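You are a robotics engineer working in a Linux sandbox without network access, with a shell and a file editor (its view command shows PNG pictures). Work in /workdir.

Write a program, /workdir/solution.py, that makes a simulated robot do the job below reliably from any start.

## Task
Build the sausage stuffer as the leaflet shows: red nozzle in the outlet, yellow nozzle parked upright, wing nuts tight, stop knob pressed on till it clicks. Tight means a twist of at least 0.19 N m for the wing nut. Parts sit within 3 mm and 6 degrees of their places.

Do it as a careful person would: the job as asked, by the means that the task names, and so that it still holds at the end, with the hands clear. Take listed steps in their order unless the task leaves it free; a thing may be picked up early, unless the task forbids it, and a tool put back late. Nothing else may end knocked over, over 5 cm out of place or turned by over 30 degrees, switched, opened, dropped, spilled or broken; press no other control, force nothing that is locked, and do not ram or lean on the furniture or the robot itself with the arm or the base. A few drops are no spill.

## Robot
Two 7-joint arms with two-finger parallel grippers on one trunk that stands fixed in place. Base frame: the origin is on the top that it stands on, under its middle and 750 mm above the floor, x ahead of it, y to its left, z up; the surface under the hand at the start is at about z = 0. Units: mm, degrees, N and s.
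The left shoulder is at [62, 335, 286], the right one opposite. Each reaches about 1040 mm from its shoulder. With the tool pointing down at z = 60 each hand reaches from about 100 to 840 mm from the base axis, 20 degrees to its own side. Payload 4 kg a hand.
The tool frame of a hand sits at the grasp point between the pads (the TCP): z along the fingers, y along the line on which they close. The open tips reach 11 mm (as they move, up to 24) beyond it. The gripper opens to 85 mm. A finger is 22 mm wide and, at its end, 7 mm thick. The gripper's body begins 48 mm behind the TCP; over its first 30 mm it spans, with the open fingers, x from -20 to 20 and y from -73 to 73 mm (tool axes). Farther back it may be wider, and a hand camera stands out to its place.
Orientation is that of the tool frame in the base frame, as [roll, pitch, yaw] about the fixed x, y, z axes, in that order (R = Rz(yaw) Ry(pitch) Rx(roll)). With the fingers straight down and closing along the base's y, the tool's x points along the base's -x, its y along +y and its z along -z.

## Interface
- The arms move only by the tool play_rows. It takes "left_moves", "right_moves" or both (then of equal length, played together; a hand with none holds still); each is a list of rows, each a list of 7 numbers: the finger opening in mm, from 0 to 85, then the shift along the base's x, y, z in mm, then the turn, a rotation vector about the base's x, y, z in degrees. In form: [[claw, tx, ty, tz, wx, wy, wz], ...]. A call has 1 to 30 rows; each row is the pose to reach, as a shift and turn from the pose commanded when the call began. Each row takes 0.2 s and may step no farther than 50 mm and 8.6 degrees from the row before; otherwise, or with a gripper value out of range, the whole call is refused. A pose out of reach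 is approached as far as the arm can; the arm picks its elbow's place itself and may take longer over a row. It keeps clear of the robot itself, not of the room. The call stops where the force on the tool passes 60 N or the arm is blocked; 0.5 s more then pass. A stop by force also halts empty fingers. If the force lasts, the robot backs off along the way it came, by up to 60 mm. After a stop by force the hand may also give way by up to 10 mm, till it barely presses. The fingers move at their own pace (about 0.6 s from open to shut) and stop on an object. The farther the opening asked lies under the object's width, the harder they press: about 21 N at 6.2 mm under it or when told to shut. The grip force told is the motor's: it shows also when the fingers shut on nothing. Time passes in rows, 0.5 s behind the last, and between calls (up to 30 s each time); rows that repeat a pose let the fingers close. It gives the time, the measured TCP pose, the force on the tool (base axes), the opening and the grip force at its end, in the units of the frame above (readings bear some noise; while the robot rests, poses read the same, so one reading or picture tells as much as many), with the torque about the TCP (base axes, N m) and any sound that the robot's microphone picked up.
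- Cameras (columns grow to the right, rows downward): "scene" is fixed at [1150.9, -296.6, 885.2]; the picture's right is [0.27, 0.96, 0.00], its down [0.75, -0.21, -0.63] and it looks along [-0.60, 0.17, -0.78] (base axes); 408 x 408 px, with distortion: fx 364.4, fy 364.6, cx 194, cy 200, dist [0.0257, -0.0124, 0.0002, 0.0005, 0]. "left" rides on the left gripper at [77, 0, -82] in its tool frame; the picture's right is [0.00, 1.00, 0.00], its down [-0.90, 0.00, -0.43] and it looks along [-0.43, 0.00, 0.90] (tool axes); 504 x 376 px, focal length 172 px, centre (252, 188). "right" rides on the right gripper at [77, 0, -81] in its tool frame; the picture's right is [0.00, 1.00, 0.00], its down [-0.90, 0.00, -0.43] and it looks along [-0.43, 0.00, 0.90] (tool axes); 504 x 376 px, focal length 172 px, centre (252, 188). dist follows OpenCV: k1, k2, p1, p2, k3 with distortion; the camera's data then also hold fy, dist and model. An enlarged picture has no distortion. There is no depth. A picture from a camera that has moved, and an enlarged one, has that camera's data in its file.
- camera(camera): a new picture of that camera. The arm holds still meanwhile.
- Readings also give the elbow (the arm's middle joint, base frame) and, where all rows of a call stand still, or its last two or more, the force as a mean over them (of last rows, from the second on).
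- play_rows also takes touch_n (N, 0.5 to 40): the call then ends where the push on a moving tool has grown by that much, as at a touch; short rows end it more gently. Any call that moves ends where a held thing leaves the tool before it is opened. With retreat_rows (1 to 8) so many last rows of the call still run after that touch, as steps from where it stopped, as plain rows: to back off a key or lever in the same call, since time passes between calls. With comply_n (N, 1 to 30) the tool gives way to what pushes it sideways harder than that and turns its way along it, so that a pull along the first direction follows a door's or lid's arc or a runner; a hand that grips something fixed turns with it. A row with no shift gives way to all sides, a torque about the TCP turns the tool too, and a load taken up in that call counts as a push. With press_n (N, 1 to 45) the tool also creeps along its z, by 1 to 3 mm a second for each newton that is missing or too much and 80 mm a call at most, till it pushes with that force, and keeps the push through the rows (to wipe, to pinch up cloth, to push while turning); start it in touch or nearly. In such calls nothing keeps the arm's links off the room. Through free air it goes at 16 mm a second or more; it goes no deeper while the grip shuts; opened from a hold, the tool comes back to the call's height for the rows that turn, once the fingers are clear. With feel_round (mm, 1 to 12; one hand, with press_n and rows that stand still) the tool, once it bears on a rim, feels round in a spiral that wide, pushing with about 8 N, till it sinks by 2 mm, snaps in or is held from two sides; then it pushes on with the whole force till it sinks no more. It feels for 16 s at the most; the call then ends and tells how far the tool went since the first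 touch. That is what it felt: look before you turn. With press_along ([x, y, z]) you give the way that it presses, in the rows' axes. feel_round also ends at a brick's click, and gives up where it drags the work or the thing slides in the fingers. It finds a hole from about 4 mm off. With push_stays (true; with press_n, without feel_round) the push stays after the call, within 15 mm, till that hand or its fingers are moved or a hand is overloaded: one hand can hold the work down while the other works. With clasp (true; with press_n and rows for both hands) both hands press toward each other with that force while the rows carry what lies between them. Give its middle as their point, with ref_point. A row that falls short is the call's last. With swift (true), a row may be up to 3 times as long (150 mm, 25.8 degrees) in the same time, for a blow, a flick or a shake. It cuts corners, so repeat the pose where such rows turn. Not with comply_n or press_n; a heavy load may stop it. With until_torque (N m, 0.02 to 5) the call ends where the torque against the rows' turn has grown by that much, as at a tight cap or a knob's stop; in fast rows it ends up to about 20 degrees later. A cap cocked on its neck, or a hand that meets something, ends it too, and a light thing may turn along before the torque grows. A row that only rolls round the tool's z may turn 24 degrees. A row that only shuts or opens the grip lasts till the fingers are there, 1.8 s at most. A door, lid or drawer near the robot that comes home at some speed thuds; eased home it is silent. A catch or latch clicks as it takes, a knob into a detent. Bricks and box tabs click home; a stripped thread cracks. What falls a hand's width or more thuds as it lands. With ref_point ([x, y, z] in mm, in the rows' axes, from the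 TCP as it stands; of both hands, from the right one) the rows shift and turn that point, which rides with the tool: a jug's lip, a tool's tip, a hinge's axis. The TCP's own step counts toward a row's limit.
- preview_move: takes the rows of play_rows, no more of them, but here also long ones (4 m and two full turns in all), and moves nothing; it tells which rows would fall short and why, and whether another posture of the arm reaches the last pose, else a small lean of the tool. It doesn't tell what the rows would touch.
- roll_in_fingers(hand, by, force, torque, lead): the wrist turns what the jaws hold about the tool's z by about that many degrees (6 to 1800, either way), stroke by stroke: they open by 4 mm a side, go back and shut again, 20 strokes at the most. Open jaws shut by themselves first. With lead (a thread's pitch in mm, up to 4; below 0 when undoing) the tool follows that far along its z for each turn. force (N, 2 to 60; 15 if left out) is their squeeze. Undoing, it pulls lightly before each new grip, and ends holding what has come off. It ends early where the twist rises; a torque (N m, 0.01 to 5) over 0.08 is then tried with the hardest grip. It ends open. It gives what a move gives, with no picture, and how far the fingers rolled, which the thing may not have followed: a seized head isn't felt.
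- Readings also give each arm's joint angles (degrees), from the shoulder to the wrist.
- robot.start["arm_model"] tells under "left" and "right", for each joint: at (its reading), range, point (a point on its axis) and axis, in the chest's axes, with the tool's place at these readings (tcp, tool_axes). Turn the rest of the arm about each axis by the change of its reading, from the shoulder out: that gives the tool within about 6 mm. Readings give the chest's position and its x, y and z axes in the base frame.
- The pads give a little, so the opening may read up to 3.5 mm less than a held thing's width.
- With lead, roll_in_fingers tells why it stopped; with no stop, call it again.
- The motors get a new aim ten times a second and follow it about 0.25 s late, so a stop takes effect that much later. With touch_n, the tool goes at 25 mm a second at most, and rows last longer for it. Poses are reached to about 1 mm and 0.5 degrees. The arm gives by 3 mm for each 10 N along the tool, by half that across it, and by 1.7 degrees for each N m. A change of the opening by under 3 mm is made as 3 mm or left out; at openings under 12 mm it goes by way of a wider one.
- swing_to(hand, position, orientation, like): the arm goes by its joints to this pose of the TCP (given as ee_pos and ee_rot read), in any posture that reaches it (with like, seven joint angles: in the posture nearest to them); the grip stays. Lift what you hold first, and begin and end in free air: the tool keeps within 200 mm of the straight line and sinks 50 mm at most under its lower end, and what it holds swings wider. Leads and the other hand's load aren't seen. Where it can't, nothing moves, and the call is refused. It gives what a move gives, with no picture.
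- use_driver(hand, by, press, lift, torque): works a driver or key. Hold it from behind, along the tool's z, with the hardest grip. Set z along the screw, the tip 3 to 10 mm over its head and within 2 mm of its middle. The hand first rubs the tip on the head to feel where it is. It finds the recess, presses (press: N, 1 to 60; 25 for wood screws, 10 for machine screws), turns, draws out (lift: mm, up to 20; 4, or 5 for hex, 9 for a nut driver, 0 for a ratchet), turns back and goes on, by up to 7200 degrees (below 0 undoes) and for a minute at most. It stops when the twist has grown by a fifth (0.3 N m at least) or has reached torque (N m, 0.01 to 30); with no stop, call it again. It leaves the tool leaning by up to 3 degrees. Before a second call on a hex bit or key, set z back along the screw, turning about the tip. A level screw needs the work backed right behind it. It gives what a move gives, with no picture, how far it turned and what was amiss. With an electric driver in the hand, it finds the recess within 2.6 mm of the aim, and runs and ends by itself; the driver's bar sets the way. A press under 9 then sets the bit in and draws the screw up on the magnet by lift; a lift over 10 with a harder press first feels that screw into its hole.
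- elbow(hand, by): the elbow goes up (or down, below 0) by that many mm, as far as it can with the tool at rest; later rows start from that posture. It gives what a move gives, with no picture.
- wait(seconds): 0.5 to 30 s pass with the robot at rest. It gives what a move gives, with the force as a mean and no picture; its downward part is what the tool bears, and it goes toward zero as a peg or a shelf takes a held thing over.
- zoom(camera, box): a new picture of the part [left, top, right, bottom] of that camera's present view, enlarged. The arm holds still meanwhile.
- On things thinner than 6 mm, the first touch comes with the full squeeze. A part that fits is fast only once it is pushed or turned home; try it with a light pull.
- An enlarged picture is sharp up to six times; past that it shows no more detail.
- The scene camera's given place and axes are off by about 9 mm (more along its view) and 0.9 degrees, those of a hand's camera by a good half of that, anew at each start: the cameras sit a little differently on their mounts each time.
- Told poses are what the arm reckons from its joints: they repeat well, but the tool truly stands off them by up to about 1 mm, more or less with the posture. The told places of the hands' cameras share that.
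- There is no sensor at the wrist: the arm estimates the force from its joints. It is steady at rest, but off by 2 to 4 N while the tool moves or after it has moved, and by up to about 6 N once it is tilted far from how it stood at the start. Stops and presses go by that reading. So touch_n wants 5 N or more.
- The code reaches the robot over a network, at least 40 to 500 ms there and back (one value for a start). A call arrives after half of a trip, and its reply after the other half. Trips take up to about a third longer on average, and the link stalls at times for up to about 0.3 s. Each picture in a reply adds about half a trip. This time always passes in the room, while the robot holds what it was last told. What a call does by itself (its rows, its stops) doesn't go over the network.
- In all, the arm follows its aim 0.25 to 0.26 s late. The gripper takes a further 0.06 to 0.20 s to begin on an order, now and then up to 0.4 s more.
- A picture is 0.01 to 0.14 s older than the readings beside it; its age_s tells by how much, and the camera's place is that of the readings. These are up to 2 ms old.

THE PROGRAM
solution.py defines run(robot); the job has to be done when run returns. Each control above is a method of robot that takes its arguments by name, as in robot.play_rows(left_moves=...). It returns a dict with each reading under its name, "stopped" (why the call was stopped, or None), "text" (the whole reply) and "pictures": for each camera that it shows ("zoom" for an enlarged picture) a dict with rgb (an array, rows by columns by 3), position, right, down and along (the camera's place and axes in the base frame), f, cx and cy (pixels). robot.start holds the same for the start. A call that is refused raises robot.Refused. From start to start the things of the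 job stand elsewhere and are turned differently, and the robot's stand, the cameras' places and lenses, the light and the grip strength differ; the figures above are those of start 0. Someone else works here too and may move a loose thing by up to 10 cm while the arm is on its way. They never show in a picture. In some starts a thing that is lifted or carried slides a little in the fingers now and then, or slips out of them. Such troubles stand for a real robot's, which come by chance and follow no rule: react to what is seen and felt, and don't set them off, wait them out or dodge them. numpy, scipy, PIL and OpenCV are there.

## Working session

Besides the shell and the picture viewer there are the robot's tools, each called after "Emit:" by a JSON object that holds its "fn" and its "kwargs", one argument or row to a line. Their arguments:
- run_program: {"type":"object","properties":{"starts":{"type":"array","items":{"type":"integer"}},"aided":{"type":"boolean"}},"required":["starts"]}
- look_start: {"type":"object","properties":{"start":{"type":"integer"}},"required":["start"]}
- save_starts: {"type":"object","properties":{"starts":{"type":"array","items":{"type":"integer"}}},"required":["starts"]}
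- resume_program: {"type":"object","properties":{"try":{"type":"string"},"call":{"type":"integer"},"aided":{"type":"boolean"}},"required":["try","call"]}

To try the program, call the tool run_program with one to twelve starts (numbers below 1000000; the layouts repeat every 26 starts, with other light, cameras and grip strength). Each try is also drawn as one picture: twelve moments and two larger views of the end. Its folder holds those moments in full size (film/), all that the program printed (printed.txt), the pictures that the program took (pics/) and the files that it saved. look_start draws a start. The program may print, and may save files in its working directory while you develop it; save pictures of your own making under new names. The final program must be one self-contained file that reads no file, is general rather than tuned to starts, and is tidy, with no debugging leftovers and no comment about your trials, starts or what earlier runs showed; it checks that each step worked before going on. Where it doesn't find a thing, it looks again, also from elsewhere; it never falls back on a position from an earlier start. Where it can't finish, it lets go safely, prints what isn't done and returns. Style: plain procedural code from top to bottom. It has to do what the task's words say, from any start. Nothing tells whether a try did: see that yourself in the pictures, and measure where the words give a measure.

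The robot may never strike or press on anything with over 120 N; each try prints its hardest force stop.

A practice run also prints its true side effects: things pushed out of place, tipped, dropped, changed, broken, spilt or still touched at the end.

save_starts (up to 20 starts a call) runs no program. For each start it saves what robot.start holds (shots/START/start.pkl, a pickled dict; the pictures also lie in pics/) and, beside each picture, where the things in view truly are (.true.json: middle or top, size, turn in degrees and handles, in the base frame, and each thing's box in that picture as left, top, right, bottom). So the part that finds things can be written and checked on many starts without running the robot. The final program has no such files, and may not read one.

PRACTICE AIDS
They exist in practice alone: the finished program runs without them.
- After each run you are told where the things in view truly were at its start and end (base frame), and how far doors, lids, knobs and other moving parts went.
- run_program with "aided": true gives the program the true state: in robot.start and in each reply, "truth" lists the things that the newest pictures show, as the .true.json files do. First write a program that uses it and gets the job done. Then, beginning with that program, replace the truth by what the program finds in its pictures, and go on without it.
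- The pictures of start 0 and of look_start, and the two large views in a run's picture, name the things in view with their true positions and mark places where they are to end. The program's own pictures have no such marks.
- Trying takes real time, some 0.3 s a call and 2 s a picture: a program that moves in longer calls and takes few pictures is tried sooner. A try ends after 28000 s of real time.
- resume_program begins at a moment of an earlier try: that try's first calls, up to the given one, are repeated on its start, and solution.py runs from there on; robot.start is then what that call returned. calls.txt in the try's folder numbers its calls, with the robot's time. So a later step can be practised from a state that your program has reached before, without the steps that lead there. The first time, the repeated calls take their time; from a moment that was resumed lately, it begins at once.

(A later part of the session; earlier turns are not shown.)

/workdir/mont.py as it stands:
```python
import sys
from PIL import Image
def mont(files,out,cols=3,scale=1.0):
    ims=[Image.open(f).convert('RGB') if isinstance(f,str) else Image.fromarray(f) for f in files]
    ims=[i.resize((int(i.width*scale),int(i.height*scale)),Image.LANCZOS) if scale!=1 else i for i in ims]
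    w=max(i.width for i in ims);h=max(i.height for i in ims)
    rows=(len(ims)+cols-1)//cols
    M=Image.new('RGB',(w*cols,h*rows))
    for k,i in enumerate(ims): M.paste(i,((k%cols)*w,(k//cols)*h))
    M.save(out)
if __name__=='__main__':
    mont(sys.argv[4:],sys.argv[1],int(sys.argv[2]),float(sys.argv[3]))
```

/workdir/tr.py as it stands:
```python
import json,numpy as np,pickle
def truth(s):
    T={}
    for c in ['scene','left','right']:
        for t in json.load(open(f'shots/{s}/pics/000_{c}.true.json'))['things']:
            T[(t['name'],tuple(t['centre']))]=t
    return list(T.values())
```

```bash
cd /workdir && cat src/ex1.py
```

```text
def wake(robot):
    STATE["robot"], STATE["reading"] = robot, robot.start
    for camera in HANDS + ("scene",):
        CAMERAS[camera] = dict(shape=[], pose=np.eye(4))
    for hand in HANDS:
        pic = as_picture(hand, robot.start["pictures"][hand])
        STATE["mount"][hand] = inv(tool(hand)) @ pic["told"], pic["f"], pic["centre"], np.array(pic["rgb"].shape[1::-1])

def stack(): return [t for t in WORLD.values() if t.get('mounted')]
def inbed(T): return p6(inv(WORLD['bed']['pose'])@T)

def calibrate(hand):
    bed=WORLD['bed']; pics=[]
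    for yaw,off in ((10,[0,0,330]),(80,[0,0,330])):
        R=pointing_down(yaw)
        travel(hand, shift(*bed['pose'][:3,3]+off)@R@shift(-10,0,0))
        if not pics:
            pics=[look(hand,apply(tool(hand),[0,y,-6]),30) for y in(-46,46)]
            pads=calibrate_on_pads(hand,pics)
        pics.append(look(hand,apply(bed['pose'],[15,0,60]),120))
    fit([([bed],[5,5,1,.1,.1,2]),([CAMERAS[hand]],[1,1,1,.5,.5,.5]),([pads],[.05]*6)],pics,(3,2,1,.5,.25,.15))
    note(hand,'cam',p6(CAMERAS[hand]['pose']),'bed',p6(bed['pose']),agreement(bed,pics[2:]),agreement(pads,pics[:2]))
    shot(pics[-1],[bed])

def refit(hand,thing,sigma,spreads,label):
    pic=look(hand,middle(thing),size(thing)+8); before=thing['pose']
    narrow_down(thing,[pic],spreads[0]*2,(X,Y),middle(thing),Z,0 if thing['kind'] in ROUND else 4)
    fit([([thing],sigma)],[pic],(.5,.3,.2))
    note(label,thing['kind'],'moved',(thing['pose']-before)[:3,3],rotvec(thing['pose']@inv(before)),'agr',agreement(thing,[pic]),'bed',inbed(thing['pose'])); shot(pic,[thing],label)

def take(name,goals,back,allowed=None,lift=30):
    thing=WORLD[name]; plan=choose(thing,goals,back,allowed); hand,grip=plan['hand'],plan['grip']
    thing['pose']=plan['pick']; STATE['opening'][hand]=grip['opening']
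    G=lambda: thing['pose']@grip['pose']
    travel(hand,G()@shift(z=-50))
    refit(hand,thing,[3,3,.7,.5,.5,3],(2,1,.5,.3,.2),'hover')
    glide(hand,G()@shift(z=-15)); creep(hand,G(),4,8)
    refit(hand,thing,[1,1,.7,.5,.5,2],(.7,.4,.2,.2),'at')
    glide(hand,G()); note('off',p6(inv(G())@tool(hand)))
    set_fingers(hand,0); note('width',width(hand),STATE['reading'][hand+'_gripper_force'],force(hand))
    thing['pose']=inv(tool(hand))@thing['pose']; thing['hand']=hand
    glide(hand,shift(z=lift)@tool(hand),10); play(hand,[tool(hand)]*2); note('lifted',width(hand),force(hand))
    return hand,plan['goal']

def aimtool(hand,goal):
    thing=load(hand)
    if thing['kind'] in ROUND+('nut',): goal=spun_like(goal,placed(thing,tools())[:3,0])
    return goal@inv(thing['pose'])

def align(hand,local,back,focus,radius,rounds=2):
    thing=load(hand); bed=WORLD['bed']
    travel(hand,shift(*back)@bed['pose']@local@inv(thing['pose']))
    for k in range(rounds):
        pic=look(hand,apply(bed['pose'],focus),radius); a,b=thing['pose'],bed['pose']
        fit([([thing],[2,.5,2,1.5,4,2]),([bed]+stack(),[.7,.7,.7,.1,.1,.15])],[pic],(1.5,.8,.4,.25,.15) if k==0 else (.4,.2,.15))
        note('align',thing['kind'],'inhand',(thing['pose']-a)[:3,3],rotvec(thing['pose']@inv(a)),'bed',p6(inv(b)@bed['pose']),'agr',agreement(thing,[pic]),agreement(bed,[pic]))
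        shot(pic,[thing,bed]+stack(),'align')
        T=shift(*back)@aimtool(hand,bed['pose']@local); glide(hand,T); note('off',p6(inv(T)@tool(hand)))

def push(hand,local,extra,step,n):
    bed=WORLD['bed']; f0=force(hand); thing=load(hand)
    ok=creep(hand,shift(*extra)@aimtool(hand,bed['pose']@local),step,n)
    note('push',ok,'at',inbed(placed(thing,tools()))[:3]-local[:3,3],'df',force(hand)-f0,'w',width(hand))
    return ok

def release(hand,opening,up=50):
    thing=load(hand); thing['pose']=placed(thing,tools()); thing['hand']=None
    set_fingers(hand,opening); glide(hand,tool(hand)@shift(z=-up))
    return thing

def check(hand,thing,local):
    thing['pose']=spun_like(WORLD['bed']['pose']@local,thing['pose'][:3,0]) if thing['kind']!='crank' else thing['pose']
    refit(hand,thing,[1,1,2,1,1,3],(2,1,.5,.3,.2),'check'); thing['mounted']=True

def simple(name,local,back,focus,radius,opening,step=3,n=10,seat=None,**kw):
    B=WORLD['bed']['pose']; back=B[:3,:3]@back
    hand,goal=take(name,[B@local@S for S in symmetries(WORLD[name]['kind'])],back,**kw); local=inv(B)@goal
    align(hand,local,back,focus,radius)
    push(hand,local,-unit(back)*2,step,n)
    check(hand,release(hand,opening),local if seat is None else seat)
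    checkpoint(name)

def run(robot):
    try:
        if BLOB: restore(robot,BLOB)
        else:
            wake(robot); seed(robot.start['truth']); note(list(WORLD))
            park('left')
            ask('swing_to',hand='right',position=[400,-250,400],orientation=[180,0,30],like=[5,10,0,90,0,80,0])
            calibrate('left'); calibrate('right'); checkpoint('cal')
        body()
    except Exception: note(traceback.format_exc())
    dump(); print(open('notes.txt').read()[-300:])

def st(hand,label):
    r=STATE['reading']; note(label,'tcp',inbed(tool(hand))[:3],'F',force(hand),'T',r[hand+'_torque'],'w',width(hand),'J7',r[hand+'_joint angles'][6])
def roll(hand,angle,step=22,**kw):
    n=int(np.ceil(abs(angle)/step)); A=aimed(hand)
    return play(hand,[A@turn(z=angle*k/n) for k in range(1,n+1)],**kw)
def nut(name,y,press):
    B=WORLD['bed']['pose']; local=shift(0,y,ROD_TOP)
    hand,goal=take(name,[B@local@S for S in SPINS],Z*6); th=load(hand)
    az=heading(apply(B,[0,y,0])-SHOULDERS[hand])
    T=shift(*apply(B,[0,y,0]))@pointing_down(az+90); goal=spun_like(B@local,(T@th['pose'])[:3,0]); local=inv(B)@goal
    align(hand,local,Z*5,[0,y,205],28); st(hand,'over')
    push(hand,local,-Z*8,1,5); st(hand,'touch'); shot(look(hand,middle(th),28),[th],'touch')
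    for k in range(26):
        ok=roll(hand,180,press_n=press,until_torque=0.3); st(hand,'stroke %d'%k)
        if not ok: break
        set_fingers(hand,44); A=aimed(hand); glide(hand,A@shift(z=-6))
        if k%6==0: shot(look(hand,middle(th),28),[],'open %d'%k)
        roll(hand,-180); glide(hand,aimed(hand)@shift(z=6)); set_fingers(hand,0); st(hand,'  regrip')
    shot(look(hand,middle(th),28),[],'end')
    release(hand,44); th['mounted']=True; checkpoint(name)
def seenut(hand,th,label):
    pic=look(hand,middle(th),27)
    narrow_down(th,[pic],3,(Z,),None,Z,45); fit([([th],[.5,.5,1,.3,.3,3])],[pic],(.4,.25,.15))
    note(label,'nut',inbed(th['pose']),'agr',agreement(th,[pic]),'rel',heading((inv(tool(hand))@th['pose'])[:3,1])); return pic
def playw(hand,rows,**kw):
    now=aimed(hand)
    rr=[[float(v) for v in (w,*(T-now)[:3,3],*rotvec(T@inv(now)))] for T,w in rows]
    r=ask('play_rows',**{hand+'_moves':rr},**kw); STATE['aimed'][hand]=rows[-1][0] if not r['stopped'] else tool(hand); STATE['opening'][hand]=rows[-1][1]
def regrip(hand,th):
    p=th['pose'][:3,3]; az=heading(p-SHOULDERS[hand]); rel=(heading(th['pose'][:3,1])-az+20)%180-20
    G=shift(*p+Z*(4+tip_reach(18)))@pointing_down(az+rel); A=aimed(hand); up=shift(z=max(G[2,3]+14-A[2,3],0))@A
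    d=wrap(heading(up[:3,0])-az)-rel; n=int(np.ceil(abs(d)/22))
    playw(hand,[(A,44),(up,44)]+[(up@turn(z=d*k/n),44) for k in range(1,n+1)]+[(shift(z=14)@G,44),(shift(z=5)@G,44),(G,44),(G,44),(G,0)])
    return rel+90
def stroke(hand,th,lim,step=22):
    ang=regrip(hand,th); y0=tool(hand); t0=STATE['reading'][hand+'_torque'][2]
    ok=roll(hand,ang,step,until_torque=lim); d=heading((tool(hand)@inv(y0))[:3,0]); st(hand,'stroke %d t0 %.2f'%(d,t0))
    th['pose']=shift(z=d/360*1.4)@th['pose']@turn(z=d)
    return ok
def tighten(hand,th):
    for k in range(6):
        ok=stroke(hand,th,0.6,8); play(hand,[aimed(hand)]*3); st(hand,'  rest'); pic=seenut(hand,th,'   ')
        if not ok: break
    shot(pic,[th]); set_fingers(hand,44); st(hand,'open'); glide(hand,aimed(hand)@shift(z=-50))
    refit(hand,WORLD['head'],[1,1,2,1,1,3],(1,),'head')
def press(hand,T,d,lim):
    set_fingers(hand,0); travel(hand,shift(*-d*15)@T)
    for n in lim:
        creep(hand,shift(*d*6)@T,1,n); st(hand,'press %d'%n)
    glide(hand,shift(*-d*15)@T)
def body():
    hand='right'; B=WORLD['bed']['pose']; u=B[:3,0]
    if STATE['reading']['clock']>300:
        one=WORLD['nut 1']; set_fingers(hand,44); glide(hand,aimed(hand)@shift(z=-50))
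        y=-66; local=shift(0,y,ROD_TOP)
        hand,goal=take('nut 2',[B@local@S for S in SPINS],Z*6); th=load(hand)
        az=heading(apply(B,[0,y,0])-SHOULDERS[hand])
        T=shift(*apply(B,[0,y,0]))@pointing_down(az+90); goal=spun_like(B@local,(T@th['pose'])[:3,0]); local=inv(B)@goal
        align(hand,local,Z*5,[0,y,205],28); push(hand,local,-Z*8,1,5); st(hand,'touch')
        roll(hand,180,press_n=4); th['pose']=placed(th,tools()); th['hand']=None; seenut(hand,th,'first')
        for k in range(16):
            ok=stroke(hand,th,0.5)
            if k%3==0 or not ok or inbed(th['pose'])[2]<190.5: seenut(hand,th,'s')
            if inbed(th['pose'])[2]<189.7: break
        set_fingers(hand,44); glide(hand,aimed(hand)@shift(z=-50)); th['mounted']=True; checkpoint('both')
        for t in (one,th,one):
            STATE['opening'][hand]=44
            travel(hand,shift(*t['pose'][:3,3]+Z*50)@pointing_down(heading(t['pose'][:3,3]-SHOULDERS[hand]))); seenut(hand,t,'over'); tighten(hand,t)
        checkpoint('tight')
        B=WORLD['bed']['pose']; local=shift(z=228)
        hand,goal=take('knob',[B@local@S for S in SPINS],Z*25); local=inv(B)@goal; th=load(hand)
        align(hand,local,Z*24,[0,0,245],35)
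        for n in (6,10,10): push(hand,local,-Z*8,1,n)
        th=release(hand,40); check(hand,th,inv(B)@th['pose'])
        T=th['pose']@shift(z=27+24.3); press(hand,shift(*T[:3,3])@pointing_down(30),-Z,(6,10,10)); STATE['opening'][hand]=50
        glide(hand,aimed(hand)@shift(z=-30)); check(hand,th,inv(B)@th['pose']); checkpoint('knob')
        local=shift(-54,0,203)@turn(y=-90)@turn(z=140)
        hand,goal=take('crank',[B@local],-u*38); th=load(hand)
        align(hand,local,-u*37,[-90,0,195],60)
        for n in (6,6): push(hand,local,u*2,1.5,n)
        checkpoint('crank in')
        th=release(hand,50); ask('wait',seconds=2); shot(look(hand,middle(th),90),[th]); shot(look(hand,apply(B,[-70,0,203]),35),[th]); checkpoint('crank')
    else:
        local=shift(60.1,0,35)@turn(y=90)
        hand,goal=take('red nozzle',[B@local@S for S in SPINS],u*35); local=inv(B)@goal; th=load(hand)
        align(hand,local,u*32,[105,0,35],55)
        for n in (6,6,6): push(hand,local,-u*2,1.5,n)
        th=release(hand,40); check(hand,th,local); refit(hand,WORLD['bed'],[2,2,1,.1,.1,2],(1.5,),'bed'); checkpoint('red')
        simple('fork',shift(92.4,0,11),Z*45,[92,0,60],50,42,step=1.5,n=6)
        simple('yellow nozzle',shift(72.5,-60.2,11),Z*23,[72,-60,50],55,35,step=2,n=6)
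```

```bash
cd /workdir && cat src/ex2.py src/ex3.py; cat nt.sh; cat t.py; ls runs shots
```

```text
def wake(robot):
    STATE["robot"], STATE["reading"] = robot, robot.start
    for camera in HANDS + ("scene",):
        CAMERAS[camera] = dict(shape=[], pose=np.eye(4))
    for hand in HANDS:
        pic = as_picture(hand, robot.start["pictures"][hand])
        STATE["mount"][hand] = inv(tool(hand)) @ pic["told"], pic["f"], pic["centre"], np.array(pic["rgb"].shape[1::-1])

def stack(): return [t for t in WORLD.values() if t.get('mounted')]
def inbed(T): return p6(inv(WORLD['bed']['pose'])@T)

def calibrate(hand):
    bed=WORLD['bed']; pics=[]
    for yaw,off in ((10,[0,0,330]),(80,[0,0,330])):
        R=pointing_down(yaw)
        travel(hand, shift(*bed['pose'][:3,3]+off)@R@shift(-10,0,0))
        if not pics:
            pics=[look(hand,apply(tool(hand),[0,y,-6]),30) for y in(-46,46)]
            pads=calibrate_on_pads(hand,pics)
        pics.append(look(hand,apply(bed['pose'],[15,0,60]),120))
    fit([([bed],[5,5,1,.1,.1,2]),([CAMERAS[hand]],[1,1,1,.5,.5,.5]),([pads],[.05]*6)],pics,(3,2,1,.5,.25,.15))
    note(hand,'cam',p6(CAMERAS[hand]['pose']),'bed',p6(bed['pose']),agreement(bed,pics[2:]),agreement(pads,pics[:2]))
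    shot(pics[-1],[bed])

def refit(hand,thing,sigma,spreads,label):
    pic=look(hand,middle(thing),size(thing)+8); before=thing['pose']
    narrow_down(thing,[pic],spreads[0]*2,(X,Y),middle(thing),Z,0 if thing['kind'] in ROUND else 4)
    fit([([thing],sigma)],[pic],(.5,.3,.2))
    note(label,thing['kind'],'moved',(thing['pose']-before)[:3,3],rotvec(thing['pose']@inv(before)),'agr',agreement(thing,[pic]),'bed',inbed(thing['pose'])); shot(pic,[thing],label)

def take(name,goals,back,allowed=None,lift=30):
    thing=WORLD[name]; plan=choose(thing,goals,back,allowed); hand,grip=plan['hand'],plan['grip']
    thing['pose']=plan['pick']; STATE['opening'][hand]=grip['opening']
    G=lambda: thing['pose']@grip['pose']
    travel(hand,G()@shift(z=-50))
    refit(hand,thing,[3,3,.7,.5,.5,3],(2,1,.5,.3,.2),'hover')
    glide(hand,G()@shift(z=-15)); creep(hand,G(),4,8)
    refit(hand,thing,[1,1,.7,.5,.5,2],(.7,.4,.2,.2),'at')
    glide(hand,G()); note('off',p6(inv(G())@tool(hand)))
    set_fingers(hand,0); note('width',width(hand),STATE['reading'][hand+'_gripper_force'],force(hand))
    thing['pose']=inv(tool(hand))@thing['pose']; thing['hand']=hand
    glide(hand,shift(z=lift)@tool(hand),10); play(hand,[tool(hand)]*2); note('lifted',width(hand),force(hand))
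    return hand,plan['goal']

def aimtool(hand,goal):
    thing=load(hand)
    if thing['kind'] in ROUND+('nut',): goal=spun_like(goal,placed(thing,tools())[:3,0])
    return goal@inv(thing['pose'])

def align(hand,local,back,focus,radius,rounds=2):
    thing=load(hand); bed=WORLD['bed']
    travel(hand,shift(*back)@bed['pose']@local@inv(thing['pose']))
    for k in range(rounds):
        pic=look(hand,apply(bed['pose'],focus),radius); a,b=thing['pose'],bed['pose']
        fit([([thing],[2,.5,2,1.5,4,2]),([bed]+stack(),[.7,.7,.7,.1,.1,.15])],[pic],(1.5,.8,.4,.25,.15) if k==0 else (.4,.2,.15))
        note('align',thing['kind'],'inhand',(thing['pose']-a)[:3,3],rotvec(thing['pose']@inv(a)),'bed',p6(inv(b)@bed['pose']),'agr',agreement(thing,[pic]),agreement(bed,[pic]))
        shot(pic,[thing,bed]+stack(),'align')
        T=shift(*back)@aimtool(hand,bed['pose']@local); glide(hand,T); note('off',p6(inv(T)@tool(hand)))

def push(hand,local,extra,step,n):
    bed=WORLD['bed']; f0=force(hand); thing=load(hand)
    ok=creep(hand,shift(*extra)@aimtool(hand,bed['pose']@local),step,n)
    note('push',ok,'at',inbed(placed(thing,tools()))[:3]-local[:3,3],'df',force(hand)-f0,'w',width(hand))
    return ok

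def release(hand,opening,up=50):
    thing=load(hand); thing['pose']=placed(thing,tools()); thing['hand']=None
    set_fingers(hand,opening); glide(hand,tool(hand)@shift(z=-up))
    return thing

def check(hand,thing,local):
    thing['pose']=spun_like(WORLD['bed']['pose']@local,thing['pose'][:3,0]) if thing['kind']!='crank' else thing['pose']
    refit(hand,thing,[1,1,2,1,1,3],(2,1,.5,.3,.2),'check'); thing['mounted']=True

def simple(name,local,back,focus,radius,opening,step=3,n=10,seat=None,**kw):
    B=WORLD['bed']['pose']; back=B[:3,:3]@back
    hand,goal=take(name,[B@local@S for S in symmetries(WORLD[name]['kind'])],back,**kw); local=inv(B)@goal
    align(hand,local,back,focus,radius)
    push(hand,local,-unit(back)*2,step,n)
    check(hand,release(hand,opening),local if seat is None else seat)
    checkpoint(name)

def run(robot):
    try:
        if BLOB: restore(robot,BLOB)
        else:
            wake(robot); seed(robot.start['truth']); note(list(WORLD))
            park('left')
            ask('swing_to',hand='right',position=[400,-250,400],orientation=[180,0,30],like=[5,10,0,90,0,80,0])
            calibrate('left'); calibrate('right'); checkpoint('cal')
        body()
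    except Exception: note(traceback.format_exc())
    dump(); print(open('notes.txt').read()[-300:])

def st(hand,label):
    r=STATE['reading']; note(label,'tcp',inbed(tool(hand))[:3],'F',force(hand),'T',r[hand+'_torque'],'w',width(hand),'J7',r[hand+'_joint angles'][6])
def roll(hand,angle,step=22,**kw):
    n=int(np.ceil(abs(angle)/step)); A=aimed(hand)
    return play(hand,[A@turn(z=angle*k/n) for k in range(1,n+1)],**kw)
def nut(name,y,press):
    B=WORLD['bed']['pose']; local=shift(0,y,ROD_TOP)
    hand,goal=take(name,[B@local@S for S in SPINS],Z*6); th=load(hand)
    az=heading(apply(B,[0,y,0])-SHOULDERS[hand])
    T=shift(*apply(B,[0,y,0]))@pointing_down(az+90); goal=spun_like(B@local,(T@th['pose'])[:3,0]); local=inv(B)@goal
    align(hand,local,Z*5,[0,y,205],28); st(hand,'over')
    push(hand,local,-Z*8,1,5); st(hand,'touch'); shot(look(hand,middle(th),28),[th],'touch')
    for k in range(26):
        ok=roll(hand,180,press_n=press,until_torque=0.3); st(hand,'stroke %d'%k)
        if not ok: break
        set_fingers(hand,44); A=aimed(hand); glide(hand,A@shift(z=-6))
        if k%6==0: shot(look(hand,middle(th),28),[],'open %d'%k)
        roll(hand,-180); glide(hand,aimed(hand)@shift(z=6)); set_fingers(hand,0); st(hand,'  regrip')
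    shot(look(hand,middle(th),28),[],'end')
    release(hand,44); th['mounted']=True; checkpoint(name)
def seenut(hand,th,label):
    pic=look(hand,middle(th),27)
    narrow_down(th,[pic],3,(Z,),None,Z,45); fit([([th],[.5,.5,1,.3,.3,3])],[pic],(.4,.25,.15))
    note(label,'nut',inbed(th['pose']),'agr',agreement(th,[pic]),'rel',heading((inv(tool(hand))@th['pose'])[:3,1])); return pic
def playw(hand,rows,**kw):
    now=aimed(hand)
    rr=[[float(v) for v in (w,*(T-now)[:3,3],*rotvec(T@inv(now)))] for T,w in rows]
    r=ask('play_rows',**{hand+'_moves':rr},**kw); STATE['aimed'][hand]=rows[-1][0] if not r['stopped'] else tool(hand); STATE['opening'][hand]=rows[-1][1]
def regrip(hand,th):
    p=th['pose'][:3,3]; az=heading(p-SHOULDERS[hand]); rel=(heading(th['pose'][:3,1])-az+20)%180-20
    G=shift(*p+Z*(4+tip_reach(18)))@pointing_down(az+rel); A=aimed(hand); up=shift(z=max(G[2,3]+14-A[2,3],0))@A
    d=wrap(heading(up[:3,0])-az)-rel; n=int(np.ceil(abs(d)/22))
    playw(hand,[(A,44),(up,44)]+[(up@turn(z=d*k/n),44) for k in range(1,n+1)]+[(shift(z=14)@G,44),(shift(z=5)@G,44),(G,44),(G,44),(G,0)])
    return rel+90
def stroke(hand,th,lim,step=22):
    ang=regrip(hand,th); y0=tool(hand); t0=STATE['reading'][hand+'_torque'][2]
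    ok=roll(hand,ang,step,until_torque=lim); d=heading((tool(hand)@inv(y0))[:3,0]); st(hand,'stroke %d t0 %.2f'%(d,t0))
    th['pose']=shift(z=d/360*1.4)@th['pose']@turn(z=d)
    return ok
def tighten(hand,th):
    for k in range(6):
        ok=stroke(hand,th,0.6,8); play(hand,[aimed(hand)]*3); st(hand,'  rest'); pic=seenut(hand,th,'   ')
        if not ok: break
    shot(pic,[th]); set_fingers(hand,44); st(hand,'open'); glide(hand,aimed(hand)@shift(z=-50))
    refit(hand,WORLD['head'],[1,1,2,1,1,3],(1,),'head')
def press(hand,T,d,lim):
    set_fingers(hand,0); travel(hand,shift(*-d*15)@T)
    for n in lim:
        creep(hand,shift(*d*28)@T,2,n); st(hand,'press %d'%n); note(STATE['reading']['text'][-250:] if n==18 else '')
    glide(hand,shift(*-d*15)@T)
def body():
    hand='right'; B=WORLD['bed']['pose']; u=B[:3,0]
    STATE['aimed']={}; th=WORLD['crank']; c=middle(th); th['pose']=shift(782-c[0],-166-c[1])@about(c,turn(z=10))@th['pose']
    pic=look(hand,middle(th),70); narrow_down(th,[pic],8,(X,Y),middle(th),Z,8); fit([([th],[1,1,1,1,1,1])],[pic],(.6,.4,.3)); note('crank',inbed(th['pose']),agreement(th,[pic])); shot(pic,[th],'crank')
    local=shift(-54,0,203)@turn(y=-90)@turn(z=140)
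    note([(h,best_pick(h,th,g) is not None,best_put(h,th,g,[B@local],-u*38) is not None) for g in GRIPS['crank'] for h in HANDS])
    hand,goal=take('crank',[B@local],-u*38); th=load(hand)
    align(hand,local,-u*37,[-90,0,195],60)
    for n in (8,8,12): push(hand,local,u*2,1.5,n)
    checkpoint('crank in')
    shot(look(hand,apply(B,[-70,0,203]),35),[th])
    th=release(hand,50); ask('wait',seconds=2); shot(look(hand,middle(th),90),[th]); shot(look(hand,apply(B,[-70,0,203]),35),[th]); checkpoint('crank')


def run(robot):
    try:
        wake(robot); note([STATE['reading'][h+'_joint angles'] for h in HANDS])
        travel('left', over('left', (450,0,0), 500, -20))
        pads=view_pads('left'); find_bed('left'); note('bed',p6(WORLD['bed']['pose']))
        calibrate('left',*pads)
        look('left',WORLD['bed']['pose'][:3,3],900)
        survey('left',(360,180)); look('left',WORLD['bed']['pose'][:3,3],900)
        travel('right', over('right', WORLD['bed']['pose'][:3,3], 470, 20))
        calibrate('right',*view_pads('right'))
        for u in (0,-180,-360):
            survey('right',(u,)); look('right',WORLD['bed']['pose'][:3,3],900)
        travel('right', over('right', apply(WORLD['bed']['pose'],[-220,120,0]), 520, 45)); look('right',WORLD['bed']['pose'][:3,3],900)
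        checkpoint('cal')
    except Exception: note(traceback.format_exc())
    dump(); print(open('notes.txt').read()[-1:])
#!/bin/bash
sed -e 's/stopped in row \([0-9]*\) (\([a-z]*\) hand): the force on the tool changed by as much as was asked[^|]*/TOUCH r\1 /' -e 's/stopped in row \([0-9]*\) (\([a-z]*\) hand): the torque grew[^|]*/TORQUE r\1 /' -e 's/  */ /g' "$@"
import os; os.environ['SRC']='geo parts see arm grip'
from off import *
from tr import truth
def world(s):
    reset(); n={}
    for t in truth(s):
        k=KIND[t['name']]; n[k]=n.get(k,0)+1
        WORLD[k+(' %d'%n[k] if k in('nut','washer') else '')]=new_thing(k,truepose(t))
    B=WORLD['bed']['pose']; B[2,3]=12
    WORLD['board']['pose']=B.copy(); WORLD['holders']=new_thing('holders',B.copy())
    STATE['reading']=pickle.load(open(f'shots/{s}/start.pkl','rb'))
    return B
if __name__=='__main__':
  for s in map(int,sys.argv[1:]):
    B=world(s)
    for name,goal,back in [('gasket',shift(z=63),Z*20),('barrel',shift(z=55),Z*20),('piston',shift(z=62.2),Z*125),('head',shift(z=169),Z*85),('washer 1',shift(0,66,185),Z*25),('washer 2',shift(0,-66,185),Z*25),
       ('nut 1',shift(0,66,189),Z*20),('nut 2',shift(0,-66,189),Z*20),('knob',shift(z=228),Z*25),('crank',shift(-56,0,203)@turn(y=-90)@turn(z=90),-X*40),('red nozzle',shift(60.1,0,35)@turn(y=90),X*35),('fork',shift(92.4,0,11),Z*50),('yellow nozzle',shift(72.5,-60.2,11),Z*25)]:
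        th=WORLD[name]; t0=time.time(); G=B@goal
        goals=[G@S for S in (SPINS if th['kind']=='nut' else symmetries(th['kind']))]
        p=choose(th,goals,B[:3,:3]@back)
        if p:
            a=p['pick']@p['grip']['pose']; b=p['goal']@p['grip']['pose']
            print(s,name,'%.1fs'%(time.time()-t0),p['hand'],'cost %.1f'%p['cost'],'lean %d %d'%(angle_between(a[:3,2],-Z),angle_between(b[:3,2],-Z)),'cam %d %d'%(heading(a[:3,0]),heading(b[:3,0])),'strain %.2f %.2f'%(strain(p['hand'],a),strain(p['hand'],b)))
        else: print(s,name,'NONE')
        th['pose']=G if name!='gasket' else B@shift(z=49)
runs:
002_start0
004_start0
005_start2
006_start2
006_start3
006_start4
007_start2
008_start2
009_start0
009_start12
009_start13
009_start16
009_start19
009_start2
009_start22
009_start25
009_start5
010_start20
011_start20
012_start20
013_start20
014_start20
015_start20
016_start20
017_start20
018_start26
018_start28
018_start31
018_start38
018_start39
018_start45
018_start51

shots:
0
1
10
11
12
13
14
15
16
17
18
19
2
20
21
22
23
24
25
3
4
5
6
7
8
9
```

View /workdir/start0/pics/000_scene.png

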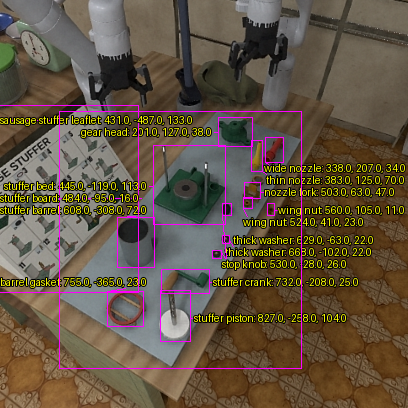

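```bash
cd /workdir && ls pics runs/016_start20 runs/018_start26 | head -120; cat off.py; cat tr.py; ./nt.sh runs/015_start20/notes.txt | cut -c1-190 | tail -70
```

```text
pics:

runs/016_start20:
calls.txt
cp_crank.pkl
cp_crank_in.pkl
cp_knob2.pkl
film
film.png
log.pkl
notes.txt
o_0307_0.jpg
o_0317_1.jpg
o_0320_2.jpg
o_0322_3.jpg
o_0325_4.jpg
o_0331_5.jpg
o_0333_6.jpg
o_0338_7.jpg
o_0342_8.jpg
o_0343_9.jpg
pics
printed.txt
solution.py

runs/018_start26:
calls.txt
cp_cal.pkl
film
film.png
log.pkl
notes.txt
pics
printed.txt
solution.py
# offline helpers: load the library and a logged run
import pickle,sys,time,os,json,glob
for f in os.environ.get('SRC','geo parts see').split():
    exec(compile(open(f'/workdir/src/{f}.py').read(),f'src/{f}.py','exec'))
from mont import mont
np.set_printoptions(precision=2,suppress=True,linewidth=170)
def toolof(r,h):
    T=shift(*r[h+'_ee_pos']); T[:3,:3]=Rotation.from_euler('xyz',r[h+'_ee_rot'],degrees=True).as_matrix(); return T
def topic(cam,p,r):
    T=shift(*p['position']); U,_,Vt=np.linalg.svd(np.column_stack([p['right'],p['down'],p['along']])); T[:3,:3]=U@Vt
    return dict(camera=cam,rgb=p['rgb'],told=T,pose=T,f=p['f'],centre=np.array([p['cx']-.5,p['cy']-.5]),blurred={},edges={},colours={},
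      tools={h:toolof(r,h) for h in HANDS},widths={h:r[h+'_width'] for h in HANDS})
def loadlog(d):
    log=pickle.load(open(glob.glob(f'/workdir/runs/{d}/log.pkl')[0],'rb')); last=None; P=[]
    for n,kw,r in log:
        if 'left_width' in r: last=r
        if n=='zoom': P.append(topic(kw['camera'],r['pictures']['zoom'],last))
    return log,P
def reset():
    WORLD.clear()
    for c in HANDS+('scene',): CAMERAS[c]=dict(shape=[],pose=np.eye(4))
def overlay(pic,things,scale=1,gain=1.4):
    aim(pic)
    im=cv2.resize(np.clip(pic['rgb']*float(gain),0,255).astype(np.uint8),None,fx=scale,fy=scale,interpolation=cv2.INTER_CUBIC)
    for t in things:
        px=visible_edges(pic,t['shape'],placed(t,pic['tools']),[] if t['kind']=='pads' else screens_in(pic,[t]))[1]
        for p in px: cv2.circle(im,tuple(((p+.5)*scale*16-8).astype(int)),12,(255,0,255),-1,cv2.LINE_AA,4)
    return im
def p6(T): return np.r_[T[:3,3],rotvec(T)]
KIND={'barrel gasket':'gasket','stuffer barrel':'barrel','stuffer piston':'piston','gear head':'head','thick washer':'washer','stuffer crank':'crank','wide nozzle':'red nozzle','thin nozzle':'yellow nozzle','nozzle fork':'fork','wing nut':'nut','stop knob':'knob','stuffer bed':'bed','sausage stuffer leaflet':'leaflet','stuffer board':'board'}
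def mid(kind):
    c=corners(SHAPES[kind],np.eye(4)); return (c.min(0)+c.max(0))/2
def truepose(t):
    k=KIND[t['name']]; R=turn(z=t['yaw'])
    if k=='red nozzle': R=turn(z=135)@turn(y=90)
    if k=='crank': R=turn(z=135)@turn(y=-90)@turn(z=90)
    return shift(*t['centre'])@R@shift(*-mid(k))
import json,numpy as np,pickle
def truth(s):
    T={}
    for c in ['scene','left','right']:
        for t in json.load(open(f'shots/{s}/pics/000_{c}.true.json'))['things']:
            T[(t['name'],tuple(t['centre']))]=t
    return list(T.values())
[311 679s] press 12 tcp [ 1.7 -2.04 286.55] F [-5.1 2.4 9.3] T [-0.5, -0.87, 0.21] w 0.00 J7 -16.50
[312 680s] press 18 tcp [ 1.77 -2.11 286.55] F [-5.1 2.1 9.4] T [-0.48, -0.9, 0.22] w 0.00 J7 -16.50
[313 681s] press 18 tcp [ 1.77 -2.11 286.55] F [-5.1 2.1 9.4] T [-0.49, -0.89, 0.21] w 0.00 J7 -16.50
[314 682s] press 26 tcp [ 1.77 -2.11 286.55] F [-5.1 2.1 9.3] T [-0.48, -0.91, 0.21] w 0.00 J7 -16.50
[315 683s] press 26 tcp [ 1.7 -2.18 286.55] F [-5. 2.2 9.3] T [-0.49, -0.9, 0.21] w 0.00 J7 -16.50
[316 684s] press 35 tcp [ 1.7 -2.18 286.55] F [-5. 2.2 9.3] T [-0.5, -0.9, 0.2] w 0.00 J7 -16.50
[319 687s] knob [ 1.93 -1.64 237.32 -0.01 -0.19 150.26] 0.43
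[319 687s] checkpoint knob2 cpu 1
[321 690s] crank [-249.42 -199.66 11.67 -68.85 -69.93 69.7 ] 0.05
[321 690s] Traceback (most recent call last):
 File "solution.py", line 1088, in run
 body()
 ~~~~^^
 File "solution.py", line 1156, in body
 hand,goal=take('crank',[B@local],-u*38); th=load(hand)
 ~~~~^^^^^^^^^^^^^^^^^^^^^^^^^
 File "solution.py", line 1029, in take
 thing=WORLD[name]; plan=choose(thing,goals,back,allowed); hand,grip=plan['hand'],plan['grip']
 ~~~~^^^^^^^^
TypeError: 'NoneType' object is not subscriptable
```

```bash
cd /workdir && ./nt.sh runs/016_start20/notes.txt | cut -c1-220 | tail -60; echo ======; ./nt.sh runs/017_start20/notes.txt | cut -c1-220 | tail -40; ls runs/017_start20
```

```text
[311 677s] play_rows TOUCH r13 
[311 677s] press 12 tcp [ 1.77 -2.25 286.85] F [-4.6 0.6 0.8] T [-0.24, -0.84, 0.16] w 0.00 J7 -16.40
[311 677s] 
[312 679s] play_rows heard: snap | TOUCH r7 
[312 679s] press 18 tcp [ 1.56 -1.76 285.56] F [-4.3 0.8 2. ] T [-0.18, -0.83, 0.12] w 0.00 J7 -16.40
[312 679s] -0.0, 286.0]
chest axes: [[1.0, 0.0, 0.0], [0.0, 1.0, 0.0], [0.0, 0.0, 1.0]]
heard: snap
TOUCH r7 
[313 682s] play_rows TOUCH r11 
[313 682s] press 26 tcp [ 1.7 -1.76 285.56] F [-2.1 2.2 0.4] T [-0.32, -0.34, 0.23] w 0.00 J7 -16.50
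[313 682s] 
[314 686s] play_rows TOUCH r13 
[314 686s] press 35 tcp [ 1.07 -2.4 285.55] F [-1.1 1. 2. ] T [-0.09, -0.42, 0.23] w 0.00 J7 -16.60
[314 686s] 
[317 689s] knob [ 1.93 -1.63 235.77 -0.01 -0.19 150.26] 0.64
[317 689s] checkpoint knob2 cpu 0
[320 694s] crank [-197.82 -176.01 11.25 -69.19 -69.17 69.5 ] 0.79
[320 694s] [('left', False, True), ('right', True, True), ('left', False, False), ('right', True, True), ('left', False, False), ('right', False, False), ('left', False, False), ('right', False, False)]
[322 698s] hover crank moved [ 5.87 -0.9 -0.07] [ 0.03 -0. -5.41] agr 0.03 bed [-202.58 -179.55 11.17 -71.68 -65.16 65.51]
[325 701s] at crank moved [ 5.16 -0.56 -0.16] [-0. 0.02 -4.13] agr 0.05 bed [-206.61 -182.83 11. -73.44 -62.1 62.42]
[326 703s] off [-1.23 -0.19 -0.02 0.14 0.14 0.18]
[327 705s] width 0.00 25.20 [-4.2 1.5 -0.4]
[329 708s] lifted 0.00 [-1.3 1.6 -0.7]
[331 714s] align crank inhand [ 0.93 -0.41 0.16] [-0.2 2.43 0.22] bed [-0.04 -0.03 -0.43 0.03 -0.01 0.03] agr 0.09 0.60
[332 716s] off [ 0.6 -0.44 -0.45 0.01 -0.05 -0.23]
[333 716s] align crank inhand [ 0.5 -0.26 0.52] [-0.01 1.41 0.53] bed [-0.16 -0.16 -0.23 -0. 0.02 0.12] agr 0.08 0.62
[334 717s] off [ 0.78 -0.78 -0.45 -0.23 0.35 0.13]
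[335 720s] play_rows TOUCH r7 
[335 720s] push False at [-34.59 -0.19 -0.12] df [ 2. 1. -1.7] w 0.00
[336 722s] play_rows TOUCH r6 
[336 722s] push False at [-34.53 -0.55 0.54] df [ 0.2 -2. -0.8] w 0.00
[337 724s] play_rows TOUCH r8 
[337 724s] push False at [-34.66 0.29 0.39] df [-0.2 0. -0.1] w 0.00
[337 724s] checkpoint crank in cpu 2
[343 731s] checkpoint crank cpu 3
======
[318 698s] crank [-248.75 -184.34 12.02 -64.33 -77.51 75.8 ] 0.79
[318 698s] [('left', False, True), ('right', False, True), ('left', False, False), ('right', False, True), ('left', False, False), ('right', False, False), ('left', False, False), ('right', False, False)]
[318 698s] Traceback (most recent call last):
 File "solution.py", line 1088, in run
 body()
 ~~~~^^
 File "solution.py", line 1148, in body
 hand,goal=take('crank',[B@local],-u*38); th=load(hand)
 ~~~~^^^^^^^^^^^^^^^^^^^^^^^^^
 File "solution.py", line 1029, in take
 thing=WORLD[name]; plan=choose(thing,goals,back,allowed); hand,grip=plan['hand'],plan['grip']
 ~~~~^^^^^^^^
TypeError: 'NoneType' object is not subscriptable

calls.txt
film
film.png
log.pkl
notes.txt
o_0318_0.jpg
pics
printed.txt
solution.py
```

```bash
cd /workdir && ls runs/002_start0/pics runs/004_start0/pics | head -60; ls /tmp/*.png /tmp/*.jpg 2>/dev/null | head -50
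```

```text
runs/002_start0/pics:
000_left.json
000_left.png
000_right.json
000_right.png
000_scene.json
000_scene.png
001_zoom.json
001_zoom.png
002_zoom.json
002_zoom.png
003_zoom.json
003_zoom.png
004_zoom.json
004_zoom.png
005_zoom.json
005_zoom.png
006_zoom.json
006_zoom.png
007_zoom.json
007_zoom.png
008_zoom.json
008_zoom.png
009_zoom.json
009_zoom.png
010_zoom.json
010_zoom.png
011_zoom.json
011_zoom.png
012_zoom.json
012_zoom.png

runs/004_start0/pics:
000_left.json
000_left.png
000_right.json
000_right.png
000_scene.json
000_scene.png
006_right.json
006_right.png
007_zoom.json
007_zoom.png
008_zoom.json
008_zoom.png
009_zoom.json
009_zoom.png
010_zoom.json
010_zoom.png
011_zoom.json
011_zoom.png
012_zoom.json
012_zoom.png
013_zoom.json
013_zoom.png
014_zoom.json
014_zoom.png
015_zoom.json
015_zoom.png
016_zoom.json
/tmp/a.png
/tmp/b.png
/tmp/r.png
/tmp/s0.png
/tmp/s12.png
/tmp/s13.png
/tmp/s16.png
/tmp/s19.png
/tmp/s2.png
/tmp/s22.png
/tmp/s25.png
/tmp/s26.png
/tmp/s28.png
/tmp/s31.png
/tmp/s38.png
/tmp/s5.png
/tmp/s51.png
/tmp/w26.png
/tmp/w28.png
/tmp/w31.png
/tmp/w38.png
/tmp/w51.png
/tmp/y.png
```

```bash
cd /workdir && python3 mont.py /tmp/a.png 4 0.7 runs/004_start0/pics/00[7-9]_zoom.png runs/004_start0/pics/01[0-8]_zoom.png; ls runs/004_start0/pics | wc -l
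```

```text
32
```

View /tmp/a.png

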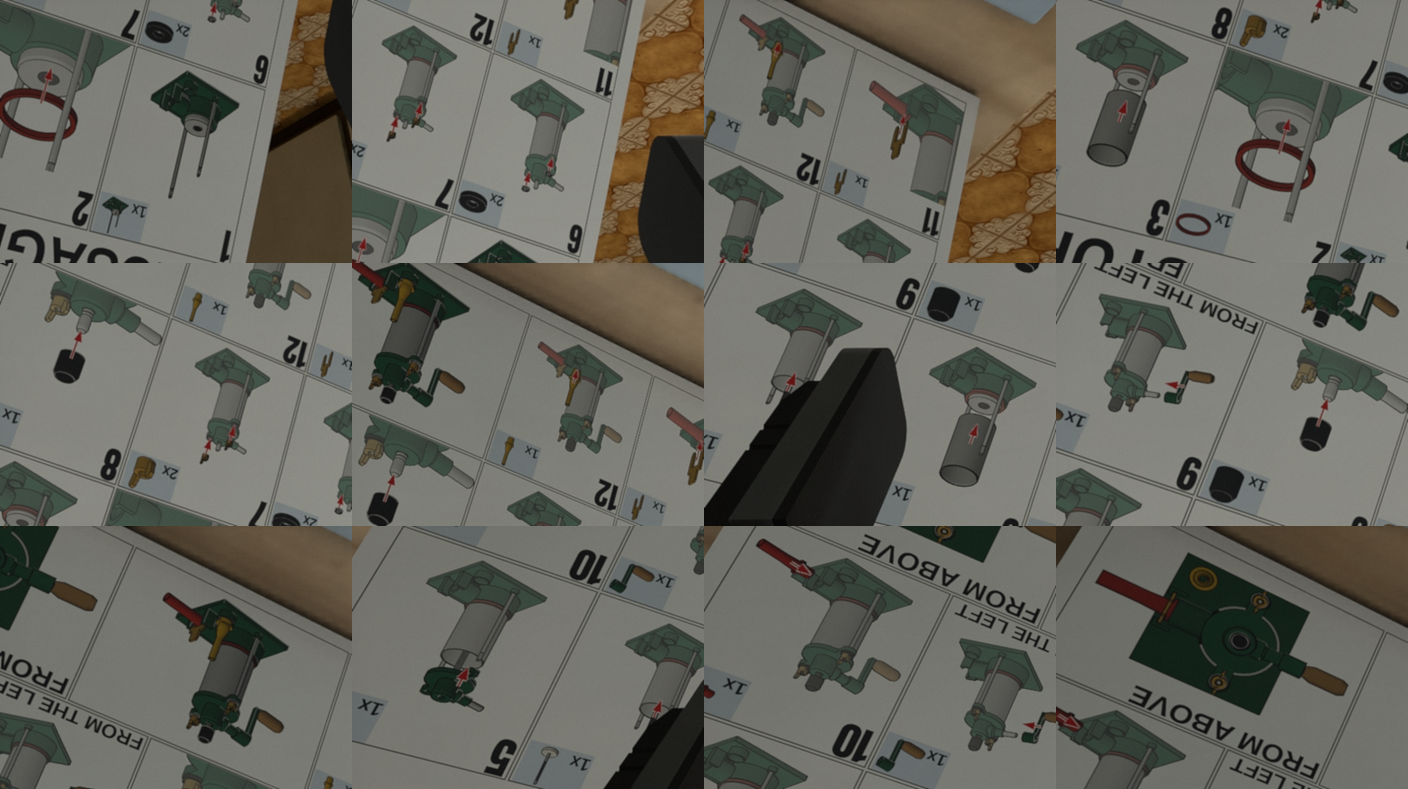

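```bash
cd /workdir && for r in 011 012 013 014; do echo == $r; wc -l runs/${r}_start20/notes.txt; done; ./nt.sh runs/013_start20/notes.txt | cut -c1-170 | grep -v "^ " | sed -n 1,200p | grep -E "stroke|rest|nut \[|TORQ|open|head" | tail -64
```

```text
== 011
44 runs/011_start20/notes.txt
== 012
124 runs/012_start20/notes.txt
== 013
104 runs/013_start20/notes.txt
== 014
43 runs/014_start20/notes.txt
[206 418s] first nut [ 0.56 -66.39 196.58 0.07 0.05 80.03] agr 0.69 rel -0.00
[208 428s] stroke -179 t0 0.02 tcp [ 0.61 -66.78 223.72] F [-0.5 -0.2 0.1] T [-0.18, -0.23, 0.18] w 17.90 J7 -63.00
[209 428s] s nut [ 0.51 -66.5 196.36 -0.13 0.14 -99.09] agr 0.69 rel 179.82
[211 437s] stroke 179 t0 0.25 tcp [ 0.68 -66.85 223.42] F [-1.3 -1.3 0.2] T [-0.03, -0.45, 0.08] w 17.90 J7 -63.80
[213 445s] stroke 179 t0 0.24 tcp [ 0.19 -66.78 223.92] F [ 0.8 -0.1 -1.6] T [-0.35, -0.19, 0.16] w 17.90 J7 -63.60
[215 453s] stroke -179 t0 0.11 tcp [ 0.33 -66.49 224.72] F [-0.7 -2.1 -0.2] T [-0.19, -0.4, 0.1] w 17.90 J7 -63.80
[216 453s] s nut [ 0.46 -66.77 194.38 0.16 0.25 80.4 ] agr 0.70 rel 0.22
[218 463s] stroke 179 t0 0.29 tcp [ 0.26 -66.56 221.72] F [-1.3 -1.7 0.3] T [-0.38, -0.2, 0.13] w 17.90 J7 -63.80
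[220 472s] stroke 179 t0 0.32 tcp [ 0.61 -66.63 221.72] F [-1.2 -2. 0.6] T [-0.26, -0.29, 0.29] w 17.90 J7 -63.70
[222 480s] stroke -179 t0 0.28 tcp [ 0.96 -66.7 222.62] F [-2.2 1.4 -1.3] T [-0.27, -0.12, 0.15] w 17.90 J7 -63.30
[223 480s] s nut [ 0.56 -66.82 192.3 -0.17 0.1 -99.5 ] agr 0.72 rel -179.67
[225 490s] stroke 179 t0 0.22 tcp [ 0.05 -66.63 219.42] F [-1.2 -1.8 -2.2] T [-0.25, -0.17, 0.15] w 17.90 J7 -63.30
[227 499s] stroke -179 t0 0.17 tcp [ 0.54 -66.56 219.62] F [-1.6 -1.9 -0.3] T [-0.22, -0.4, 0.16] w 17.90 J7 -63.20
[229 507s] stroke -179 t0 0.11 tcp [ 0.4 -66.56 219.32] F [-2.8 -3.1 -0.6] T [-0.04, -0.57, -0.03] w 17.90 J7 -63.00
[230 507s] s nut [ 0.69 -66.79 190.3 0.09 0.1 79.28] agr 0.73 rel 1.14
[232 516s] stroke -179 t0 0.14 tcp [ 0.33 -66.77 217.62] F [-1.7 -3.2 0. ] T [-0.14, -0.36, 0.11] w 17.90 J7 -63.00
[233 516s] s nut [ 0.86 -66.73 189.75 -0.05 0.12 -100.29] agr 0.72 rel -179.28
[235 525s] play_rows TORQUE r6 
[235 525s] stroke -106 t0 0.18 tcp [ 0.47 -66.77 216.52] F [-2.7 -0.6 -0.2] T [-0.02, -0.44, 0.04] w 17.30 J7 -14.30
[236 525s] s nut [ 0.49 -66.81 189.92 -0.33 0.17 -179.18] agr 0.69 rel -27.19
[238 531s] play_rows TORQUE r4 
[238 531s] stroke -43 t0 0.34 tcp [ 0.75 -66.35 218.52] F [-0.3 0.1 -0.8] T [-0.24, -0.01, -0.03] w 16.80 J7 -24.20
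[239 531s] s nut [ 0.49 -66.8 190.07 0.35 -0.09 158.3 ] agr 0.69 rel -21.17
[241 536s] play_rows TORQUE r3 
[241 536s] stroke -34 t0 0.08 tcp [ -0.31 -66.99 218.92] F [-1.1 2. 0.4] T [-0.34, -0.25, 0.2] w 16.30 J7 -32.70
[242 536s] s nut [ 0.49 -66.63 189.85 0.27 -0.05 147.26] agr 0.70 rel -22.73
[244 544s] play_rows TORQUE r3 
[244 544s] stroke -33 t0 0.25 tcp [ 0.68 -66.7 218.22] F [ 0.3 2.4 -0.7] T [-0.24, -0.4, 0.4] w 17.30 J7 106.90
[245 544s] s nut [ 0.32 -66.51 189.97 0.2 -0.09 140.92] agr 0.72 rel 153.01
[247 550s] play_rows TORQUE r3 
[247 550s] stroke -33 t0 0.23 tcp [ 0.68 -66.56 218.12] F [ 1. 2.9 -0.3] T [-0.08, -0.23, 0.39] w 17.30 J7 109.60
[248 550s] s nut [ 0.39 -66.54 189.81 0.3 -0.09 136.79] agr 0.75 rel 150.63
[252 559s] over nut [ 0.36 65.47 190.6 0.09 0.02 82.57] agr 0.76 rel 84.36
[254 572s] play_rows TORQUE r19 
[254 572s] stroke -136 t0 0.07 tcp [ -0.1 64.89 218.24] F [-1. 1.9 -1.2] T [-0.25, -0.37, 0.3] w 17.30 J7 -53.00
[255 573s] rest tcp [ -0.1 64.89 218.24] F [-0.5 1.7 -0.8] T [-0.26, -0.41, 0.3] w 17.30 J7 -53.00
[256 573s] nut [ 0.06 65.14 190.03 0.1 0.15 -26.37] agr 0.65 rel 152.00
[257 575s] open tcp [ -0.1 64.89 218.24] F [-0.9 2.2 -0.9] T [-0.24, -0.28, 0.29] w 44.00 J7 -53.40
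[259 577s] head head moved [ 0.22 1.67 -0.04] [-0.16 0.21 -0.16] agr 0.59 bed [ 1.22 -0.95 169.57 0.25 0.05 -0.02]
[261 582s] over nut [ 0.41 -66.57 189.94 0.22 -0.17 136.53] agr 0.75 rel 33.79
[263 589s] play_rows TORQUE r6 
[263 589s] stroke -30 t0 0.16 tcp [ 0.4 -66.56 217.72] F [-1. 1. -0.1] T [-0.21, -0.19, 0.52] w 17.30 J7 83.10
[264 591s] rest tcp [ 0.4 -66.56 217.72] F [-0.6 0.9 0.2] T [-0.31, 0.0, 0.47] w 17.30 J7 82.90
[265 591s] nut [ 0.46 -66.36 189.53 0.44 -0.15 136.33] agr 0.76 rel 149.29
[266 593s] open tcp [ 0.47 -66.49 217.62] F [-1.4 1.1 0.7] T [-0.17, -0.14, -0.03] w 44.50 J7 82.20
[268 595s] head head moved [ 0.24 -0.99 -0.28] [-0.06 -0.05 -0.01] agr 0.62 bed [ 0.35 -0.42 169.29 0.26 0.12 -0.04]
[270 601s] over nut [ 0.33 65.45 190.18 0.14 0.13 -26.47] agr 0.71 rel -166.61
[272 607s] play_rows TORQUE r8 
[272 607s] stroke -49 t0 0.14 tcp [ 0.46 65.17 219.04] F [-3.6 1. -0.5] T [-0.19, -0.67, 0.26] w 17.30 J7 -73.50
[273 609s] rest tcp [ 0.46 65.17 219.04] F [-3.3 1.6 -0.5] T [-0.19, -0.67, 0.33] w 17.30 J7 -73.40
[274 609s] nut [ 0.25 65.1 190.05 0.18 0.23 -47.96] agr 0.67 rel 151.59
[275 611s] open tcp [ 0.39 65.24 219.04] F [-3.1 1.1 -0.5] T [-0.18, -0.66, 0.18] w 44.00 J7 -73.40
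[277 613s] head head moved [-0.21 1.11 0.24] [0.06 0.03 0.03] agr 0.65 bed [ 1.29 -1.05 169.53 0.24 0.06 -0.01]
```

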